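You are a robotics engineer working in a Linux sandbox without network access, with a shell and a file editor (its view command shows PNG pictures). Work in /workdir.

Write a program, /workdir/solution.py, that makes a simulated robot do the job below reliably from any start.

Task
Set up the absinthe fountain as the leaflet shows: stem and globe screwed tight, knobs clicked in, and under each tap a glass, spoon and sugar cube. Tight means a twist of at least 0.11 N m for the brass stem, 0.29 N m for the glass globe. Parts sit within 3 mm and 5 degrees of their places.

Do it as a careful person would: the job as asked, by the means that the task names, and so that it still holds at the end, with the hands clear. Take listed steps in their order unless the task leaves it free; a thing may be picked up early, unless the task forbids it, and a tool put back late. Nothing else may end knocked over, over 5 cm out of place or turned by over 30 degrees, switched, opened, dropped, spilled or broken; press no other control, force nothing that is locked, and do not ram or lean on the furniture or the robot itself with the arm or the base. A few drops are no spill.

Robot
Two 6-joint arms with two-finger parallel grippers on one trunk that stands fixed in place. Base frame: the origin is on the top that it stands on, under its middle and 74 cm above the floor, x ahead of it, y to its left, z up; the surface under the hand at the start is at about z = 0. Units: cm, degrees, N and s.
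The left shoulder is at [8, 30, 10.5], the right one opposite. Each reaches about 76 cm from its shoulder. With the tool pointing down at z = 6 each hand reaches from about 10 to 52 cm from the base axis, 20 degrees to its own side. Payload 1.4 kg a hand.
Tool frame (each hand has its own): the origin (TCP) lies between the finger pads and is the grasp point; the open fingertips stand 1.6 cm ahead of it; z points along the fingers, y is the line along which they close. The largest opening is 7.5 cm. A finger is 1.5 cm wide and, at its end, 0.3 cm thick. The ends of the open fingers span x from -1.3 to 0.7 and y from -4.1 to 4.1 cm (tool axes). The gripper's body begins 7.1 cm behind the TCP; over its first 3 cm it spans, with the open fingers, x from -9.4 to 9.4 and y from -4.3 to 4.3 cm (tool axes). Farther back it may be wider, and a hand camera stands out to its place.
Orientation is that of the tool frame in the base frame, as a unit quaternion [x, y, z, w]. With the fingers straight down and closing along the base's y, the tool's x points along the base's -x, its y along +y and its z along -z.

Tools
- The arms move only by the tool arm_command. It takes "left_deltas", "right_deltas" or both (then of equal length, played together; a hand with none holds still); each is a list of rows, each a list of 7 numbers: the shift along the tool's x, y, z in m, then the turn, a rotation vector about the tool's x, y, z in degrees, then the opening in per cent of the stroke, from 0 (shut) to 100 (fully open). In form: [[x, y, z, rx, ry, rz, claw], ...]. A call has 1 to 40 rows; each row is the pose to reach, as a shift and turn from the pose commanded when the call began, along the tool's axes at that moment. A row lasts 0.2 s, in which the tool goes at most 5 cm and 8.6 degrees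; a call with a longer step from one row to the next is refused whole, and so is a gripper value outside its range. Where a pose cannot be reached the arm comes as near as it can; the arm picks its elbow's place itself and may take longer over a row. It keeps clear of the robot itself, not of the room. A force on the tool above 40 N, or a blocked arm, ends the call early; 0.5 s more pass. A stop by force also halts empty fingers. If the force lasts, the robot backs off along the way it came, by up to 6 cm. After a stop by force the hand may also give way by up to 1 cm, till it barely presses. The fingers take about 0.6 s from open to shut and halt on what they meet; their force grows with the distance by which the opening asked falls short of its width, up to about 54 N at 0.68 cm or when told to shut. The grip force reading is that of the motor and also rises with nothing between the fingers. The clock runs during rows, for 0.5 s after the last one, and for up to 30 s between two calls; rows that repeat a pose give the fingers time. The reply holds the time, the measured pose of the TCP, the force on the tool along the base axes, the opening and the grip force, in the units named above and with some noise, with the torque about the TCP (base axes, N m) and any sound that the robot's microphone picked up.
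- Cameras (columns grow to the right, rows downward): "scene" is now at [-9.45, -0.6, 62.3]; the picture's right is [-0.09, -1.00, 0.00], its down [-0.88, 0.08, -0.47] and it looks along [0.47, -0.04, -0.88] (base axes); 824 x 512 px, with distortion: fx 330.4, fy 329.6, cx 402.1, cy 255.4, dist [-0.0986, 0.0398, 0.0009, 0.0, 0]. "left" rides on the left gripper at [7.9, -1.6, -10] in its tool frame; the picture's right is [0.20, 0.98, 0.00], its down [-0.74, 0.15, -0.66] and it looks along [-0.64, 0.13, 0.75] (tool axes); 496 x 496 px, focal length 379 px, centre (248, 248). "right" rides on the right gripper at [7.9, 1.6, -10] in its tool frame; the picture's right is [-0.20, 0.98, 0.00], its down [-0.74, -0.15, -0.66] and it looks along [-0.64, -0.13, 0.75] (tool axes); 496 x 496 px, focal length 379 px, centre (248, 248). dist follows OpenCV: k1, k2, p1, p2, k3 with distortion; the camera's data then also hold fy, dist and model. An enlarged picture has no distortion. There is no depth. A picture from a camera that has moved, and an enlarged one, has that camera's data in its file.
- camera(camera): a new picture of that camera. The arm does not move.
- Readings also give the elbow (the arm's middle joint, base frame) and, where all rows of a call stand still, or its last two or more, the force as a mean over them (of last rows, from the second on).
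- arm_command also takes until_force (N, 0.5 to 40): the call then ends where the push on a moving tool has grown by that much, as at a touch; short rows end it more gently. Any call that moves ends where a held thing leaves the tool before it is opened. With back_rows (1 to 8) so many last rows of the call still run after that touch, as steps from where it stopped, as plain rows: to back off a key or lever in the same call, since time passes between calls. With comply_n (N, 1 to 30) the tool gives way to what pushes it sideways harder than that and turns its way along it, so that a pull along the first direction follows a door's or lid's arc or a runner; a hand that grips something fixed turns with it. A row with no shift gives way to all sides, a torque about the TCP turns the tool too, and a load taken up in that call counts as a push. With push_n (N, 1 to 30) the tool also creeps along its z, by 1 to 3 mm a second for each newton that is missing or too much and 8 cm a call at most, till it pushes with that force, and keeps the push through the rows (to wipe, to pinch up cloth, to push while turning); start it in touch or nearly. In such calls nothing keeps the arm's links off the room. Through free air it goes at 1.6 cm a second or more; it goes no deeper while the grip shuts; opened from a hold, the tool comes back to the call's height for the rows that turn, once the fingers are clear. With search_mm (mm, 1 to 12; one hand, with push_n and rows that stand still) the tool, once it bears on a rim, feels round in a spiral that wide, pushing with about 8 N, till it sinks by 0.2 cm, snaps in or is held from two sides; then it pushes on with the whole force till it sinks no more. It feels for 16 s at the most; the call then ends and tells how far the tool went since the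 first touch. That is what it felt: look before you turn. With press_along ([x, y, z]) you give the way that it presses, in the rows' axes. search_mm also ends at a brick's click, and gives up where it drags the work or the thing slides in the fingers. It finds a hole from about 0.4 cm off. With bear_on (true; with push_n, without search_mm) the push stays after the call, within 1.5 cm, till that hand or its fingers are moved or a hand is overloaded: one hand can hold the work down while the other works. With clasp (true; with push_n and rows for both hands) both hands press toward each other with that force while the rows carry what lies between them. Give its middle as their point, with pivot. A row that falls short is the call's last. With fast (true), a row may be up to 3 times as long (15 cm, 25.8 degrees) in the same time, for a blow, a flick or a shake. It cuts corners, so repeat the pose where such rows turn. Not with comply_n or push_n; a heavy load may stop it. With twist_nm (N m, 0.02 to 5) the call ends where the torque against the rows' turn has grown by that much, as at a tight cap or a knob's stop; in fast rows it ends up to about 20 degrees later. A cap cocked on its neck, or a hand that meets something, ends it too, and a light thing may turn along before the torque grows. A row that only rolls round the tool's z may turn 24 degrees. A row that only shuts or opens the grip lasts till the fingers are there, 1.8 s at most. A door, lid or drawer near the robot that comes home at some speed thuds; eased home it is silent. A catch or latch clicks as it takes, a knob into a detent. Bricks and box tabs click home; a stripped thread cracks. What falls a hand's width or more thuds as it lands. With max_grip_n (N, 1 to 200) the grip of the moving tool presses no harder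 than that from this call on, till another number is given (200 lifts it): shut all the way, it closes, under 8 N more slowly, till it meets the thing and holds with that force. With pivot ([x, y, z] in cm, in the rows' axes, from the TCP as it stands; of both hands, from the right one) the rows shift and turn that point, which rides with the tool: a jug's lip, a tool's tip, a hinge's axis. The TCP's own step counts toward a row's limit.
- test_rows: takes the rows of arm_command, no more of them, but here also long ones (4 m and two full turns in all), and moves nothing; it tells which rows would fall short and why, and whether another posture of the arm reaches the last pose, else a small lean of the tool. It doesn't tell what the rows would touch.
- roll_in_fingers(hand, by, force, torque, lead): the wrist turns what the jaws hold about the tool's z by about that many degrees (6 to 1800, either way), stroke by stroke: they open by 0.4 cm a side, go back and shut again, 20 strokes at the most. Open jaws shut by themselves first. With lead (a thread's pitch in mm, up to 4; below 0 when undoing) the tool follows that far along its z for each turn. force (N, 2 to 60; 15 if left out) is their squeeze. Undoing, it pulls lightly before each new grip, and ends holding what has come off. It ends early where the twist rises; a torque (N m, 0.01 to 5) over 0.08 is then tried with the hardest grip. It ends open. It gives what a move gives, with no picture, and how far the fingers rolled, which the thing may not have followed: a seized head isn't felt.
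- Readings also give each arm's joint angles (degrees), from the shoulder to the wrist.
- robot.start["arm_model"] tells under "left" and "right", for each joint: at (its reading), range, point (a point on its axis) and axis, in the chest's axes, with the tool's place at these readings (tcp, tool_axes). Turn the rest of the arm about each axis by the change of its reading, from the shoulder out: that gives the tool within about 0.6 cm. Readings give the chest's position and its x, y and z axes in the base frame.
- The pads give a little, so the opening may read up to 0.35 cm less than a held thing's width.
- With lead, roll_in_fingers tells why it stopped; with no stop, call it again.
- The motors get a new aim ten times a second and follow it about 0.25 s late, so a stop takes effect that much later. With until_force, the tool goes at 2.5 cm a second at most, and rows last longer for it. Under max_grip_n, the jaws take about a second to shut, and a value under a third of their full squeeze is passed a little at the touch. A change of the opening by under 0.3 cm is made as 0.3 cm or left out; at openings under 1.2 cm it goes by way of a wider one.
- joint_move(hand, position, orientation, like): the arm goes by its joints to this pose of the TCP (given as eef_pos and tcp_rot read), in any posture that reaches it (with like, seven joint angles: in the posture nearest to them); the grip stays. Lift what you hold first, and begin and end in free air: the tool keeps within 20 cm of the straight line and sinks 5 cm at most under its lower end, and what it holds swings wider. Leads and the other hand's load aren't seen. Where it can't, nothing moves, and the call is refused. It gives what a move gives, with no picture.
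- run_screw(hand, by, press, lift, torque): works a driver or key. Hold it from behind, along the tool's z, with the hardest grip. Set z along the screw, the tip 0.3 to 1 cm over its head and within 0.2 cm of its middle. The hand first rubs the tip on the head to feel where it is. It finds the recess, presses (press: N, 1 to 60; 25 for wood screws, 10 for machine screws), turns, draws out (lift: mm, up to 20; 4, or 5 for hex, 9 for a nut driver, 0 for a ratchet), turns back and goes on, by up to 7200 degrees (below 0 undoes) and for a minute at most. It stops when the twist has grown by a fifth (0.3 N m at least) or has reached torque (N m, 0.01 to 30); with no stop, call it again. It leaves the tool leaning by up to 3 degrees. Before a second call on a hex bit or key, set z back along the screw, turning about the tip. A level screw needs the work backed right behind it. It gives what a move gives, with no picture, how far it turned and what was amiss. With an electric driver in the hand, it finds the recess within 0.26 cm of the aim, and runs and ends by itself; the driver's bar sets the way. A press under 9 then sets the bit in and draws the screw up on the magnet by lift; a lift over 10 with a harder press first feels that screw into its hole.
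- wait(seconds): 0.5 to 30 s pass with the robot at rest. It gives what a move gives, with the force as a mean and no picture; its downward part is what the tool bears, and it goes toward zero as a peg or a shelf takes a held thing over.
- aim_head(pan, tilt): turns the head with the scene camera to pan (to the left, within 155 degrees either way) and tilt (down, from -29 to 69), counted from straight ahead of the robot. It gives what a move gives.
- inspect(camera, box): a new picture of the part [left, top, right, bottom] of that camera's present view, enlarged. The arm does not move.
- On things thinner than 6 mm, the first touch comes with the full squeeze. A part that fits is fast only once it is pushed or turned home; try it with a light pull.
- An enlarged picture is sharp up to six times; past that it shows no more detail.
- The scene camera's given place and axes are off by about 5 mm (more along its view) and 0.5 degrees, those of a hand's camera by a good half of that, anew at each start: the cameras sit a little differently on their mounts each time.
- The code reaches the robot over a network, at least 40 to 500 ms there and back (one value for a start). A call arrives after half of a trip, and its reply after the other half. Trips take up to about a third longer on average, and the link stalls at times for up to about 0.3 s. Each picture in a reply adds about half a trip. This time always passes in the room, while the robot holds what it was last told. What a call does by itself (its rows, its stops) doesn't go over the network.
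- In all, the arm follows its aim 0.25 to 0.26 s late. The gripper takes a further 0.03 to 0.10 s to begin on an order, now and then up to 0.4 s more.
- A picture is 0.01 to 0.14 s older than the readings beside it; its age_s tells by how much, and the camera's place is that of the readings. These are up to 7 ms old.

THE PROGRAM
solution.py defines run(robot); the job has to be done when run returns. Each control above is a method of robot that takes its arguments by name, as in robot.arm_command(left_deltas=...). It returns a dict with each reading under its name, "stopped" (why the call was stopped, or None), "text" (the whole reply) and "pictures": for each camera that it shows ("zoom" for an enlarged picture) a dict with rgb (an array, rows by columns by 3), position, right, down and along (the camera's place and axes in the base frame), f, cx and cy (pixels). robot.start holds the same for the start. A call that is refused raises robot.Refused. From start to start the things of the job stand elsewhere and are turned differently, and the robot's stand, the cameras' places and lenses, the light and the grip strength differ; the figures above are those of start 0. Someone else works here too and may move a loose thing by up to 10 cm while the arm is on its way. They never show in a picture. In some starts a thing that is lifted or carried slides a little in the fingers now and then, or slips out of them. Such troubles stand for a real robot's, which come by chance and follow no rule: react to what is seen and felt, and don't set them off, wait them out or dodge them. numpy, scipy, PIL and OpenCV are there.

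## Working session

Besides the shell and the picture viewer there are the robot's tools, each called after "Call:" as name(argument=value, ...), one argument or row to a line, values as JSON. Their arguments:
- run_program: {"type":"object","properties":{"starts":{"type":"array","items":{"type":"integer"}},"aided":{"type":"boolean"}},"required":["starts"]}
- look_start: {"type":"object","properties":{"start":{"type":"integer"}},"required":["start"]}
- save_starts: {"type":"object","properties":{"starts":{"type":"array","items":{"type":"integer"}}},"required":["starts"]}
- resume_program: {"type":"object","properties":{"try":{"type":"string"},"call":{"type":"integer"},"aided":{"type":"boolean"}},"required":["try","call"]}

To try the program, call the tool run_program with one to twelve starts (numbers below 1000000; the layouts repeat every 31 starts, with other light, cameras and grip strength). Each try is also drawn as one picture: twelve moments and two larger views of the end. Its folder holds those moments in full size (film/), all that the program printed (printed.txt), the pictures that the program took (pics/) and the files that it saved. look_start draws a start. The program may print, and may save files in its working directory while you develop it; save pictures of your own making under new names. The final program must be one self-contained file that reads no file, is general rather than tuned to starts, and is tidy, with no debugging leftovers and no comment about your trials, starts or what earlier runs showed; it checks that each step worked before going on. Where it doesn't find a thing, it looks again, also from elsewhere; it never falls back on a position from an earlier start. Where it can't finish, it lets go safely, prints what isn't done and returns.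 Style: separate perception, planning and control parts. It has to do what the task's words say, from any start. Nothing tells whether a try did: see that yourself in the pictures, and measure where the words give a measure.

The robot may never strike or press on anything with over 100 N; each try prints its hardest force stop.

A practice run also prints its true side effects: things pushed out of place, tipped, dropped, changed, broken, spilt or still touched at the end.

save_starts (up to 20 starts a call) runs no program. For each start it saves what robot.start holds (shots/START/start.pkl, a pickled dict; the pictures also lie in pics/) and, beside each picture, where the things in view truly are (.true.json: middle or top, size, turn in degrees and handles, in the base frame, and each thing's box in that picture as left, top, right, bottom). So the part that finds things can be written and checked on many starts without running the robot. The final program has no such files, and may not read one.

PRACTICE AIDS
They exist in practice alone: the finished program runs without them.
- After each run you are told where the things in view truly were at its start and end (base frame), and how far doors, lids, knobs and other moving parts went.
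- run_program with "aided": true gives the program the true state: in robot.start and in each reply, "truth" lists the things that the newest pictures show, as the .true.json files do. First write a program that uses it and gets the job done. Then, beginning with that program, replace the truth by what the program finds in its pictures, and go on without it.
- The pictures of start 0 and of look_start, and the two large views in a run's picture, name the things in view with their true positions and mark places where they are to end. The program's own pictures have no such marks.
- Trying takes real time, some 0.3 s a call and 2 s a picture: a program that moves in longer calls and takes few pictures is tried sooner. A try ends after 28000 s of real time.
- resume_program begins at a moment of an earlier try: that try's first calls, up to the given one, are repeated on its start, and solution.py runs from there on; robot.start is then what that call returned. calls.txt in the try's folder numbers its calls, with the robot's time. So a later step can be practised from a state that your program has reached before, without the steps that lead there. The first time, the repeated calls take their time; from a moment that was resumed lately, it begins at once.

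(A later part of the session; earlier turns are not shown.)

Call:
run_program(
  starts=[0,1,2,5,8,9],
  aided=true,
)

```text
start 0: the program ran to its end; ended at 168 s after 77 calls; force stops 0; side effects: none; picture: runs/051_start0/film.png
truly, at the start (base frame, cm): marble base middle [24.1, -12.0, 2.6], turned 123.0 degrees; brass lid middle [44.0, 15.3, 1.9], turned 40.0 degrees; absinthe glass middle [26.5, 36.5, 5.0], turned -99.0 degrees; slotted spoon middle [43.4, -19.4, 1.7], turned -15.0 degrees; sugar cube middle [44.3, 3.2, 1.2], turned -74.0 degrees; absinthe glass middle [35.3, 25.8, 5.0], turned -146.0 degrees; slotted spoon middle [49.1, -20.9, 1.7], turned -15.0 degrees; sugar cube middle [45.8, -0.9, 1.2], turned -64.0 degrees; brass stem middle [54.3, -35.9, 1.5], turned 14.0 degrees; green tap knob middle [34.2, -41.8, 0.9], turned 171.0 degrees; green tap knob middle [42.7, -7.8, 0.9], turned 90.0 degrees; glass globe middle [31.7, 11.8, 5.6], turned -153.0 degrees; small wooden block middle [40.5, -31.5, 1.0], turned 0.0 degrees; spoon rest middle [46.6, -18.9, 0.8], turned -105.0 degrees; pick block middle [33.5, 51.0, 1.3], turned 0.0 degrees; cocktail pick middle [25.5, 51.0, 6.9], turned 90.0 degrees
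truly, at the end (base frame, cm): marble base middle [24.1, -12.0, 2.6], turned 123.0 degrees; brass lid middle [44.0, 15.3, 1.9], turned 40.0 degrees; absinthe glass middle [26.5, 36.5, 5.0], turned -99.0 degrees; slotted spoon middle [43.4, -19.4, 1.7], turned -15.0 degrees; sugar cube middle [44.3, 3.2, 1.2], turned -74.0 degrees; absinthe glass middle [35.3, 25.8, 5.0], turned -146.0 degrees; slotted spoon middle [49.1, -20.9, 1.7], turned -15.0 degrees; sugar cube middle [45.8, -0.9, 1.2], turned -64.0 degrees; brass stem middle [57.5, -36.0, 1.5], turned 101.0 degrees; green tap knob middle [34.2, -41.8, 0.9], turned 171.0 degrees; green tap knob middle [42.7, -7.8, 0.9], turned 90.0 degrees; glass globe middle [31.7, 11.8, 5.6], turned -153.0 degrees; small wooden block middle [40.5, -31.5, 1.0], turned 0.0 degrees; spoon rest middle [46.6, -18.9, 0.8], turned -105.0 degrees; fountain leaflet middle [64.1, -9.0, 13.3], turned -90.0 degrees; sugar dish middle [45.1, 1.1, 0.4], turned -69.0 degrees
[72] DROP stem row 6 from [ 54.3 -36.    3.9] at [ 59.2 -36.5  19.7] -> [57.5, -36.0, 1.5] tilt 90
Setback: the stem is not where it was
[72]   ^ at fill>insert>bring>carry>carry>travel>follow>rows
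[75] look again ['stem']
CRASH   File "solution.py", line 2081, in examine
    revise([view], thing, known, askew(thing))
    ~~~~~~^^^^^^^^^^^^^^^^^^^^^^^^^^^^^^^^^^^^
  File "solution.py", line 2983, in revise
    P(open(f'smp/{SPY.n:04d}_{others.index(thing):02d}_{thing.kind}.pkl','wb')).dump((views,thing,others,spread,tr,held(thing)))
                              ~~~~~~~~~~~~^^^^^^^
ValueError: <sol.Thing object at 0x7f068e44e570> is not in list


END calls 77 real 178s cpu 45s sim None

start 1: the program ran to its end; ended at 143 s after 74 calls; force stops 0; side effects: none; picture: runs/051_start1/film.png
truly, at the start (base frame, cm): marble base middle [24.0, -1.8, 2.6], turned 86.0 degrees; brass crossarm middle [16.8, -46.3, 1.5], turned 73.0 degrees; brass lid middle [39.5, 26.2, 1.9], turned -124.0 degrees; absinthe glass middle [51.4, 30.7, 5.0], turned -65.0 degrees; slotted spoon middle [40.8, -18.9, 1.7], turned -15.0 degrees; sugar cube middle [37.0, 0.3, 1.2], turned -67.0 degrees; absinthe glass middle [13.7, 19.5, 5.0], turned -170.0 degrees; slotted spoon middle [46.4, -20.4, 1.7], turned -15.0 degrees; sugar cube middle [39.0, -3.6, 1.2], turned -57.0 degrees; brass stem middle [38.4, -41.0, 1.5], turned -150.0 degrees; green tap knob middle [12.4, -9.3, 0.9], turned -140.0 degrees; green tap knob middle [27.9, -34.6, 0.9], turned -75.0 degrees; glass globe middle [46.0, 13.5, 5.6], turned 14.0 degrees; small wooden block middle [40.5, -31.5, 1.0], turned 0.0 degrees; spoon rest middle [43.9, -18.4, 0.8], turned -105.0 degrees; pick block middle [33.5, 51.0, 1.3], turned 0.0 degrees
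truly, at the end (base frame, cm): marble base middle [24.0, -1.8, 2.6], turned 86.0 degrees; brass crossarm middle [16.8, -46.3, 1.5], turned 73.0 degrees; brass lid middle [39.5, 26.2, 1.9], turned -124.0 degrees; absinthe glass middle [51.4, 30.7, 5.0], turned -65.0 degrees; slotted spoon middle [40.8, -18.9, 1.7], turned -15.0 degrees; sugar cube middle [37.0, 0.3, 1.2], turned -67.0 degrees; absinthe glass middle [13.7, 19.5, 5.0], turned -170.0 degrees; slotted spoon middle [46.4, -20.4, 1.7], turned -15.0 degrees; sugar cube middle [39.0, -3.6, 1.2], turned -57.0 degrees; brass stem middle [38.6, -40.3, 1.5], turned 127.0 degrees; green tap knob middle [12.4, -9.3, 0.9], turned -140.0 degrees; green tap knob middle [27.9, -34.6, 0.9], turned -75.0 degrees; glass globe middle [46.0, 13.5, 5.6], turned 14.0 degrees; small wooden block middle [40.5, -31.5, 1.0], turned 0.0 degrees; spoon rest middle [43.9, -18.4, 0.8], turned -105.0 degrees; fountain leaflet middle [64.6, -13.3, 13.3], turned -91.0 degrees
[67] DROP stem row 6 from [ 37.6 -42.1   3.8] at [ 40.1 -42.7  10.7] -> [38.6, -40.3, 1.5] tilt 90
Setback: the stem is not where it was
[67]   ^ at fill>insert>bring>carry>carry>travel>follow>rows
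[72] look again ['stem']
CRASH   File "solution.py", line 2081, in examine
    revise([view], thing, known, askew(thing))
    ~~~~~~^^^^^^^^^^^^^^^^^^^^^^^^^^^^^^^^^^^^
  File "solution.py", line 2983, in revise
    P(open(f'smp/{SPY.n:04d}_{others.index(thing):02d}_{thing.kind}.pkl','wb')).dump((views,thing,others,spread,tr,held(thing)))
                              ~~~~~~~~~~~~^^^^^^^
ValueError: <sol.Thing object at 0x7f45699d8710> is not in list


END calls 74 real 183s cpu 53s sim None

start 2: the program ran to its end; ended at 147 s after 69 calls; force stops 0; side effects: none; picture: runs/051_start2/film.png
truly, at the start (base frame, cm): marble base middle [31.5, 11.7, 2.6], turned -94.0 degrees; brass crossarm middle [26.8, -20.5, 1.5], turned -92.0 degrees; brass lid middle [35.5, 32.8, 1.9], turned -38.0 degrees; absinthe glass middle [22.8, 35.2, 5.0], turned 62.0 degrees; slotted spoon middle [43.6, -1.0, 1.7], turned 5.0 degrees; sugar cube middle [47.0, 18.0, 1.2], turned -87.0 degrees; absinthe glass middle [13.4, 50.7, 5.0], turned -136.0 degrees; slotted spoon middle [49.3, -0.5, 1.7], turned 5.0 degrees; sugar cube middle [47.6, 13.7, 1.2], turned -77.0 degrees; brass stem middle [14.5, 1.1, 1.5], turned -97.0 degrees; green tap knob middle [33.9, -31.6, 0.9], turned -76.0 degrees; green tap knob middle [17.5, 14.3, 0.9], turned -77.0 degrees; glass globe middle [48.4, 46.1, 5.6], turned 120.0 degrees; sugar dish middle [47.3, 15.8, 0.4], turned -82.0 degrees; small wooden block middle [40.5, -11.5, 1.0], turned 0.0 degrees; fountain leaflet middle [64.5, 10.8, 13.3], turned -89.0 degrees
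truly, at the end (base frame, cm): marble base middle [31.5, 11.7, 2.6], turned -94.0 degrees; brass crossarm middle [26.8, -20.5, 1.5], turned -92.0 degrees; brass lid middle [35.5, 32.8, 1.9], turned -38.0 degrees; absinthe glass middle [22.8, 35.2, 5.0], turned 62.0 degrees; absinthe glass middle [13.4, 50.7, 5.0], turned -136.0 degrees; brass stem middle [16.7, 0.0, 1.5], turned 2.0 degrees; green tap knob middle [33.9, -31.6, 0.9], turned -76.0 degrees; green tap knob middle [17.5, 14.3, 0.9], turned -77.0 degrees; glass globe middle [48.4, 46.1, 5.6], turned 120.0 degrees; small wooden block middle [40.5, -11.5, 1.0], turned 0.0 degrees
[64] DROP stem row 5 from [14.3  1.1  4.1] at [17.2 -0.4  6.9] -> [16.7, 0.0, 1.5] tilt 90
Setback: the stem is not where it was
[64]   ^ at fill>insert>bring>carry>carry>travel>follow>rows
[67] look again ['stem']
CRASH   File "solution.py", line 2081, in examine
    revise([view], thing, known, askew(thing))
    ~~~~~~^^^^^^^^^^^^^^^^^^^^^^^^^^^^^^^^^^^^
  File "solution.py", line 2983, in revise
    P(open(f'smp/{SPY.n:04d}_{others.index(thing):02d}_{thing.kind}.pkl','wb')).dump((views,thing,others,spread,tr,held(thing)))
                              ~~~~~~~~~~~~^^^^^^^
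ValueError: <sol.Thing object at 0x7fa871f1d850> is not in list


END calls 69 real 160s cpu 41s sim None

start 5: the program ran to its end; ended at 136 s after 75 calls; force stops 0; side effects: none; picture: runs/051_start5/film.png
truly, at the start (base frame, cm): marble base middle [31.8, 24.4, 2.6], turned -94.0 degrees; brass crossarm middle [44.6, -22.6, 1.5], turned -31.0 degrees; brass lid middle [32.8, 45.7, 1.9], turned -26.0 degrees; absinthe glass middle [18.0, 16.6, 5.0], turned -45.0 degrees; slotted spoon middle [42.9, 12.5, 1.7], turned 4.0 degrees; sugar cube middle [46.2, 31.0, 1.2], turned -103.0 degrees; absinthe glass middle [15.4, 42.8, 5.0], turned 73.0 degrees; slotted spoon middle [48.7, 12.9, 1.7], turned 4.0 degrees; sugar cube middle [45.6, 26.7, 1.2], turned -93.0 degrees; brass stem middle [14.2, 1.0, 1.5], turned 69.0 degrees; green tap knob middle [45.9, -11.7, 0.9], turned -22.0 degrees; green tap knob middle [28.0, 1.6, 0.9], turned -64.0 degrees; sugar dish middle [45.9, 28.8, 0.4], turned -98.0 degrees; spoon rest middle [45.7, 14.0, 0.8], turned -86.0 degrees; fountain leaflet middle [62.8, 18.3, 13.3], turned -89.0 degrees; small wooden block middle [40.5, -1.5, 1.0], turned 0.0 degrees
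truly, at the end (base frame, cm): marble base middle [31.8, 24.4, 2.6], turned -94.0 degrees; brass crossarm middle [44.6, -22.6, 1.5], turned -31.0 degrees; brass lid middle [32.8, 45.7, 1.9], turned -26.0 degrees; absinthe glass middle [18.0, 16.6, 5.0], turned -45.0 degrees; slotted spoon middle [42.9, 12.5, 1.7], turned 4.0 degrees; sugar cube middle [46.2, 31.0, 1.2], turned -103.0 degrees; absinthe glass middle [15.4, 42.8, 5.0], turned 73.0 degrees; slotted spoon middle [48.7, 12.9, 1.7], turned 4.0 degrees; sugar cube middle [45.6, 26.7, 1.2], turned -93.0 degrees; brass stem middle [16.6, 6.0, 1.5], turned -27.0 degrees; green tap knob middle [45.9, -11.7, 0.9], turned -22.0 degrees; green tap knob middle [28.0, 1.6, 0.9], turned -64.0 degrees; glass globe middle [41.9, 57.7, 5.6], turned -85.0 degrees; small wooden block middle [40.5, -1.5, 1.0], turned 0.0 degrees; spoon rest middle [45.7, 14.0, 0.8], turned -86.0 degrees; sugar dish middle [45.9, 28.8, 0.4], turned -98.0 degrees
[70] DROP stem row 6 from [14.2  1.   4.2] at [16.6  7.4 15.1] -> [16.6, 6.0, 1.5] tilt 90
Setback: the stem is not where it was
[70]   ^ at fill>insert>bring>carry>carry>travel>follow>rows
[73] look again ['stem']
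CRASH   File "solution.py", line 2081, in examine
    revise([view], thing, known, askew(thing))
    ~~~~~~^^^^^^^^^^^^^^^^^^^^^^^^^^^^^^^^^^^^
  File "solution.py", line 2983, in revise
    P(open(f'smp/{SPY.n:04d}_{others.index(thing):02d}_{thing.kind}.pkl','wb')).dump((views,thing,others,spread,tr,held(thing)))
                              ~~~~~~~~~~~~^^^^^^^
ValueError: <sol.Thing object at 0x7f0b756096d0> is not in list


END calls 75 real 174s cpu 50s sim None

start 8: the program ran to its end; ended at 137 s after 77 calls; force stops 0; side effects: none; picture: runs/051_start8/film.png
truly, at the start (base frame, cm): marble base middle [32.7, 11.1, 2.6], turned -89.0 degrees; brass crossarm middle [42.3, -26.2, 1.5], turned 78.0 degrees; brass lid middle [28.5, 56.0, 1.9], turned -22.0 degrees; absinthe glass middle [19.7, 12.6, 5.0], turned -107.0 degrees; slotted spoon middle [43.1, 1.6, 1.7], turned 0.0 degrees; sugar cube middle [47.2, 22.1, 1.2], turned -88.0 degrees; absinthe glass middle [19.5, 44.7, 5.0], turned -75.0 degrees; slotted spoon middle [48.9, 1.6, 1.7], turned 0.0 degrees; sugar cube middle [47.7, 17.7, 1.2], turned -78.0 degrees; brass stem middle [15.6, -2.5, 1.5], turned 60.0 degrees; green tap knob middle [23.8, -12.0, 0.9], turned -147.0 degrees; green tap knob middle [42.3, 11.5, 0.9], turned -156.0 degrees; glass globe middle [34.5, 39.5, 5.6], turned -32.0 degrees; sugar dish middle [47.5, 19.9, 0.4], turned -83.0 degrees; small wooden block middle [40.5, -11.5, 1.0], turned 0.0 degrees; spoon rest middle [46.0, 2.9, 0.8], turned -90.0 degrees
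truly, at the end (base frame, cm): marble base middle [32.7, 11.1, 2.6], turned -89.0 degrees; brass crossarm middle [42.3, -26.2, 1.5], turned 78.0 degrees; brass lid middle [28.5, 56.0, 1.9], turned -22.0 degrees; absinthe glass middle [19.7, 12.6, 5.0], turned -107.0 degrees; slotted spoon middle [43.1, 1.6, 1.7], turned 0.0 degrees; sugar cube middle [47.2, 22.1, 1.2], turned -88.0 degrees; absinthe glass middle [19.5, 44.7, 5.0], turned -75.0 degrees; slotted spoon middle [48.9, 1.6, 1.7], turned 0.0 degrees; sugar cube middle [47.7, 17.7, 1.2], turned -78.0 degrees; brass stem middle [17.3, 0.8, 1.5], turned -32.0 degrees; green tap knob middle [42.3, 11.5, 0.9], turned -156.0 degrees; glass globe middle [34.5, 39.5, 5.6], turned -32.0 degrees; small wooden block middle [40.5, -11.5, 1.0], turned 0.0 degrees; spoon rest middle [46.0, 2.9, 0.8], turned -90.0 degrees; sugar dish middle [47.5, 19.9, 0.4], turned -83.0 degrees
[72] DROP stem row 5 from [16.  -2.8  4.1] at [18.6  2.7 12. ] -> [17.3, 0.8, 1.5] tilt 90
Setback: the stem is not where it was
[72]   ^ at fill>insert>bring>carry>carry>travel>follow>rows
[75] look again ['stem']
CRASH   File "solution.py", line 2081, in examine
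    revise([view], thing, known, askew(thing))
    ~~~~~~^^^^^^^^^^^^^^^^^^^^^^^^^^^^^^^^^^^^
  File "solution.py", line 2983, in revise
    P(open(f'smp/{SPY.n:04d}_{others.index(thing):02d}_{thing.kind}.pkl','wb')).dump((views,thing,others,spread,tr,held(thing)))
                              ~~~~~~~~~~~~^^^^^^^
ValueError: <sol.Thing object at 0x7eff2bf05fd0> is not in list


END calls 77 real 173s cpu 52s sim None

start 9: the program ran to its end; ended at 146 s after 68 calls; force stops 0; side effects: none; picture: runs/051_start9/film.png
truly, at the start (base frame, cm): marble base middle [15.4, 2.3, 2.6], turned -88.0 degrees; brass crossarm middle [44.8, -38.4, 1.5], turned 88.0 degrees; brass lid middle [40.4, 37.1, 1.9], turned -64.0 degrees; absinthe glass middle [27.6, -0.1, 5.0], turned -155.0 degrees; slotted spoon middle [41.4, -9.5, 1.7], turned 22.0 degrees; sugar cube middle [47.6, 15.5, 1.2], turned -97.0 degrees; absinthe glass middle [15.0, 22.0, 5.0], turned 74.0 degrees; slotted spoon middle [46.8, -7.4, 1.7], turned 22.0 degrees; sugar cube middle [47.5, 11.1, 1.2], turned -87.0 degrees; brass stem middle [28.7, -11.3, 1.5], turned -136.0 degrees; green tap knob middle [29.4, -31.8, 0.9], turned -61.0 degrees; green tap knob middle [22.1, -25.3, 0.9], turned -95.0 degrees; glass globe middle [32.6, 12.7, 5.6], turned -29.0 degrees; small wooden block middle [40.5, -21.5, 1.0], turned 0.0 degrees; sugar dish middle [47.6, 13.3, 0.4], turned -92.0 degrees; spoon rest middle [43.6, -7.2, 0.8], turned -68.0 degrees
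truly, at the end (base frame, cm): marble base middle [15.4, 2.3, 2.6], turned -88.0 degrees; brass crossarm middle [44.8, -38.4, 1.5], turned 88.0 degrees; brass lid middle [40.4, 37.1, 1.9], turned -64.0 degrees; absinthe glass middle [27.6, -0.1, 5.0], turned -155.0 degrees; slotted spoon middle [41.4, -9.5, 1.7], turned 22.0 degrees; sugar cube middle [47.6, 15.5, 1.2], turned -97.0 degrees; absinthe glass middle [15.0, 22.0, 5.0], turned 74.0 degrees; slotted spoon middle [46.8, -7.4, 1.7], turned 22.0 degrees; sugar cube middle [47.5, 11.1, 1.2], turned -87.0 degrees; brass stem middle [29.2, -12.5, 1.5], turned -33.0 degrees; green tap knob middle [29.4, -31.8, 0.9], turned -61.0 degrees; green tap knob middle [22.1, -25.3, 0.9], turned -95.0 degrees; glass globe middle [32.6, 12.7, 5.6], turned -29.0 degrees; small wooden block middle [40.5, -21.5, 1.0], turned 0.0 degrees; spoon rest middle [43.6, -7.2, 0.8], turned -68.0 degrees; sugar dish middle [47.6, 13.3, 0.4], turned -92.0 degrees
[63] DROP stem row 5 from [ 28.8 -11.5   4.1] at [ 29.3 -12.8   4.4] -> [29.2, -12.5, 1.5] tilt 90
Setback: the stem is not where it was
[63]   ^ at fill>insert>bring>carry>carry>travel>follow>rows
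[66] look again ['stem']
CRASH   File "solution.py", line 2081, in examine
    revise([view], thing, known, askew(thing))
    ~~~~~~^^^^^^^^^^^^^^^^^^^^^^^^^^^^^^^^^^^^
  File "solution.py", line 2983, in revise
    P(open(f'smp/{SPY.n:04d}_{others.index(thing):02d}_{thing.kind}.pkl','wb')).dump((views,thing,others,spread,tr,held(thing)))
                              ~~~~~~~~~~~~^^^^^^^
ValueError: <sol.Thing object at 0x7fa9d146f0b0> is not in list


END calls 68 real 168s cpu 46s sim None
```

```bash
cd /workdir; ls; wc -l src/*.py; cat exp/hj.py; cat exp/drop.py; cat build.py
```

```text
build.py
data
dev.py
exp
hist.sh
lg.sh
mont.py
pics
py
runs
shots
show_truth.py
solution.py
src
start0
t.png
    18 src/00_head.py
    99 src/10_geometry.py
   405 src/20_shapes.py
   383 src/30_vision.py
   163 src/35_search.py
   162 src/40_arm.py
   153 src/45_room.py
   310 src/47_grasps.py
   128 src/48_places.py
   214 src/50_rig.py
   184 src/52_scout.py
   383 src/55_hands.py
   327 src/60_job.py
    87 src/kin0.py
  3016 total

# ---- development harness ----
import pickle,os,time,sys,traceback,types
np.set_printoptions(precision=2,suppress=True,linewidth=200)
KIND={'marble base':'base','brass stem':'stem','brass crossarm':'crossarm','green tap knob':'knob','absinthe glass':'glass','glass globe':'globe','brass lid':'lid','slotted spoon':'spoon','sugar cube':'cube'}
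def log(*a,**k): print(f'[{SPY.n}]',*a,file=open('log.txt','a'),**k)
def say(*a): print(f'[{SPY.n}]',*a); log(*a)
class Spy:
    def __init__(s,robot): s.r=robot; s.start=robot.start; s.Refused=robot.Refused; s.n=0; s.truth=[]; s.last=robot.start; s.head=[]; s.base=None
    def __getattr__(s,name):
        if name.startswith('__'): raise AttributeError(name)
        def f(**k):
            s.n+=1; r=getattr(s.r,name)(**k); s.last=r
            if r.get('truth'):
                s.truth=r['truth']
                if k.get('camera')=='scene': s.head=r['truth']
                s.base=next((np.array(t['centre']) for t in s.truth if 'marble' in t['name']),s.base)
            if r.get('stopped'): log('stopped:',r['stopped'])
            x=[l for l in r.get('text','').split('\n') if l and not l.startswith(('left_','right_','left joints','right joints','stops so','chest','head','time','stopped'))]
            if x and name=='arm_command': log('NOTE',x)
            return r
        return f
def draw(view,things,others=()):
    im=view.rgb.copy()
    for th in things:
        t=Trace(view,th,list(others)+list(things),300)
        if len(t):
            for p,r in zip(view.project(t.points())[0]-.5,t.rim): cv2.circle(im,(int(p[0]*16),int(p[1]*16)),11,(0,255,255) if r else (255,0,255),-1,cv2.LINE_AA,4)
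    return im
_Fit=Fit; SPY=None; JOB=None
class Fit(_Fit):
    quiet=False
    def __init__(s,pairs,others=(),*a,**k):
        before={id(t):t.pose for _,t in pairs}; t0=time.process_time()
        super().__init__(pairs,others,*a,**k)
        if SPY is None or Fit.quiet or not pairs: return
        views=list({id(v):v for v,_ in pairs}.values()); os.makedirs('fits',exist_ok=True)
        if not os.path.exists(f'fits/{SPY.n:04d}.jpg'):
            ims=[draw(v,[t for w,t in pairs if w is v],s.others) for v in views[:3]]; h=max(i.shape[0] for i in ims)
            cv2.imwrite(f'fits/{SPY.n:04d}.jpg',np.hstack([np.pad(i,((0,h-i.shape[0]),(0,0),(0,0))) for i in ims])[...,::-1],[1,80])
        things=list({id(t):t for _,t in pairs}.values())
        log(f'   fit {time.process_time()-t0:.1f}s',*[f"{t.kind} {'/'.join('%.2f'%s.support(t,v) for v in views)} mv {gap(before[id(t)],t.pose)[0]:.2f},{gap(before[id(t)],t.pose)[1]:.1f};" for t in things],*[f'tool {to_twist(inverse(a.frame.expected)@a.frame.pose)*[1,1,1,57,57,57]}' for a in JOB.rig.arms if a.frame in s.frames])
_agreement=agreement
def agreement(views,thing,others):
    r=_agreement(views,thing,others); log(f'      agree {thing.kind} {r[0]:.2f} seen {r[1]:.2f}'); return r
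_revise=revise
def revise(views,thing,others,spread):
    p0=thing.pose; tr=truth_of(thing)
    if tr is not None:
        os.makedirs('smp',exist_ok=True); keep=[(v.rgb,v._blurred,v._slopes) for v in views]
        for v in views: v.rgb,v._blurred,v._slopes=cv2.imencode('.jpg',v.rgb,[1,96,cv2.IMWRITE_JPEG_SAMPLING_FACTOR,cv2.IMWRITE_JPEG_SAMPLING_FACTOR_444])[1],{},{}
        class P(pickle.Pickler):
            def persistent_id(s,o): return next((k for k,v in SHAPES.items() if v is o),None) if isinstance(o,Shape) else None
        P(open(f'smp/{SPY.n:04d}_{others.index(thing):02d}_{thing.kind}.pkl','wb')).dump((views,thing,others,spread,tr,held(thing)))
        for v,k in zip(views,keep): v.rgb,v._blurred,v._slopes=k
    Fit.quiet=True; r=_revise(views,thing,others,spread); Fit.quiet=False; g=gap(p0,thing.pose)
    if held(thing) or g[0]>0 or r[0]<0.5: log(f'    revise {thing.kind} {r[0]:.2f} seen {r[1]:.2f}',f'MOVED {g[0]:.2f},{g[1]:.1f}' if g[0]>0 else '',f'est-true {thing.middle-tr}' if tr is not None else '',*[f'w {a.width}' for a in JOB.rig.arms if a.held is thing])
    return r
def held(thing): return any(a.held is thing for a in JOB.rig.arms)
def truth_of(thing):
    c=[np.array(t['centre']) for t in SPY.truth+SPY.head if KIND.get(t['name'])==thing.kind and norm(t['centre']-thing.middle)<2.5]
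    if not c or SPY.base is None: return None
    return c[0]+(JOB.base.position-SPY.base)*[1,1,0]
def wrap_method(cls,name,before=None,after=None):
    old=getattr(cls,name)
    def f(s,*a,**k):
        if before: before(s,*a,**k)
        r=old(s,*a,**k)
        if after: after(s,r,*a,**k)
        return r
    setattr(cls,name,f)
def brief(x):
    if isinstance(x,Thing): return f'{x.kind}{x.middle.round(1)}'
    if isinstance(x,Arm): return x.name
    if isinstance(x,Hold): return f'{x.arm.name} tilt {180-lean(x.grasp):.0f} at {x.grasp[:3,3].round(1)}'
    if isinstance(x,(int,float)): return f'{x:.2f}'
    if isinstance(x,Goal): return f'goal{x.pose[:3,3].round(1)}'
    return ''
for _n in 'measure abandon close_views calibrate reach take carry line_up lower feel_in let_go set_down swing click screw tighten park rise'.split():
    wrap_method(Hands,_n,lambda s,*a,_n=_n,**k: log(_n,*map(brief,a)))
def _ease(s,r,arm,q,*a,**k): log('      ease F',r.get(arm.name+'_mean force',r[arm.name+'_contact_force']),'M',r[arm.name+'_torque'],'tcp',arm.present()[:3,3],'yaw %.1f'%heading(arm.present()[:3,1]))
wrap_method(Rig,'ease',None,_ease)
def _q(s,*a,**k): Fit.quiet=True
def _ex(s,r,thing,known,any_way): Fit.quiet=False; log(f'   cand {thing.kind} {r:.2f}',thing.middle.round(1))
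wrap_method(Sight,'examine',_q,_ex)
def save(name):
    os.makedirs('ck',exist_ok=True); r=JOB.rig.robot; JOB.rig.robot=None; pickle.dump((SPY.n,JOB),open(f'ck/{name}.pkl','wb')); JOB.rig.robot=r
def _start(s,place): save(f'{SPY.n:04d}'); log('== PLACE',place and place.kind,f'cpu {time.process_time():.0f}')
wrap_method(Job,'find_all',_start)
wrap_method(Job,'look_again',lambda s: say('look again',s.scout.missing()),lambda s,r: say('still missing',s.scout.missing()))
def true_errors():
    b=[t for t in SPY.head if 'marble' in t['name']]
    if not b: return {}
    b=b[0]; yaw=b['yaw']+180*round(wrap(heading(JOB.base.pose[:3,0])-b['yaw'])/180); B=shift(*b['centre'][:2],0)@rot_z(yaw); out={}
    for p in JOB.places:
        want=apply(p.pose,SHAPES[p.kind].bounds.mean(0)*[0,1,1]); c=[(norm(apply(inverse(B),t['centre'])-want),i,t) for i,t in enumerate(SPY.head) if KIND.get(t['name'])==p.kind]
        if p.thing and c:
            t=min(c)[2]; out[p]=f"{(apply(inverse(B),t['centre'])-want).round(2)}"+(f"{wrap(t['yaw']-yaw,90):.1f}" if len(TURNS[p.kind])<5 else '')+f"t{t['tilt']:.0f}"
    return out
def _rev(s,r,arm=None):
    tr=true_errors(); L=[]
    for p in s.places:
        if p.thing:
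            c,P=p.carrier(s.base); m=SHAPES[p.kind].bounds.mean(0); d=apply(inverse(s.base.pose),apply(p.thing.pose,m))-apply(p.pose,m)
            L.append(f"{p.kind}{'' if p.done else '!'} {d.round(2)}{p.error(s.base)[1]:.1f}"+(f' TRUE {tr[p]}' if p in tr else ''))
    log('REVIEW',*L,sep='\n        ')
wrap_method(Job,'review',None,_rev)
wrap_method(Job,'examine',lambda s,p: say('examine',p.kind),lambda s,r,p: say('  ->',p.done,p.thing and np.round(p.error(s.base),2),true_errors().get(p)))
wrap_method(Hands,'shut_on',None,lambda s,r,t,h: log('   width',h.arm.width))
wrap_method(Job,'fill',None,lambda s,r,p: print(f'{p.kind}@{SPY.n}',end=' '))
def _rec(s,e,*a):
    tb=e.__traceback__; w=[]
    while tb: w+=[tb.tb_frame.f_code.co_name]*(tb.tb_frame.f_code.co_name!='f'); tb=tb.tb_next
    say('  ^ at','>'.join(w[1:])); log('SETBACK',e); save(f'{SPY.n:04d}x')
wrap_method(Job,'recover',_rec)
_m=types.ModuleType('sol'); sys.modules['sol']=_m
for _n,_v in list(globals().items()):
    if isinstance(_v,type) and _v.__module__==__name__: _v.__module__='sol'; setattr(_m,_v.__name__,_v)
def run(robot):
    global SPY,JOB
    SPY=Spy(robot); t0=time.time()
    try:
        if robot.start['time_s']>0:
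            SPY.n,JOB=pickle.load(open('/workdir/runs/'+open('/workdir/resume.txt').read().strip(),'rb')); JOB.rig.robot=SPY; JOB.rig._note(robot.start)
        else:
            JOB=Job(SPY); JOB.rig.park_both()
        JOB.run()
    except Exception as e:
        print('CRASH',''.join(traceback.format_exc().splitlines(True)[-7:])); log(traceback.format_exc()); save('crash')
    print(f'\nEND calls {SPY.n} real {time.time()-t0:.0f}s cpu {time.process_time():.0f}s sim {SPY.last.get("time_s")}')

# ---- drop test ----
DROPPED=collections.Counter(); DROP_RNG=None; CARRYING=[False]
DROPS={'stem':1,'glass':2,'spoon':2,'cube':1,'crossarm':1,'knob':1,'globe':1,'lid':1}
_carry=Hands.carry
def carry(s,arm,goal):
    global DROP_RNG
    DROP_RNG=DROP_RNG or np.random.default_rng(int(abs(arm.q.sum())*1000))
    k=arm.held.kind; n=sum(p.kind==k and p.done for p in JOB.places)
    CARRYING[0]=DROPPED[k]<=n and DROPPED[k]<DROPS.get(k,0)
    try: return _carry(s,arm,goal)
    finally: CARRYING[0]=False
Hands.carry=carry
_rows=Rig.rows
def rows(s,arm,postures,openings=None,touching=False,**k):
    if CARRYING[0] and len(postures)>8:
        CARRYING[0]=False; th=arm.held; DROPPED[th.kind]+=1; n=min(int(DROP_RNG.integers(4,8)),len(postures)-2); z0=th.middle
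        _rows(s,arm,postures[:n+1],[0]*(n-1)+[min(7.5,arm.width+1.5)]*2)
        s.call('wait',seconds=1.0); s.call('camera',camera='scene')
        c=sorted([(norm((t['centre']-th.middle)[:2]),i,t) for i,t in enumerate(SPY.truth) if KIND.get(t['name'])==th.kind])
        say('DROP',th.kind,'row',n,'from',z0.round(1),'at',th.middle.round(1),'->',*[f"{t['centre']} tilt {t['tilt']}" for _,_,t in c[:1]])
        raise Lost(th)
    return _rows(s,arm,postures,openings,touching,**k)
Rig.rows=rows
"""build.py [extra files]: solution.py = sources (+ development extras)"""
import glob,sys
open('/workdir/solution.py','w').write(''.join(open(f).read() for f in sorted(glob.glob('/workdir/src/[0-9]*.py'))+sys.argv[1:]))
```

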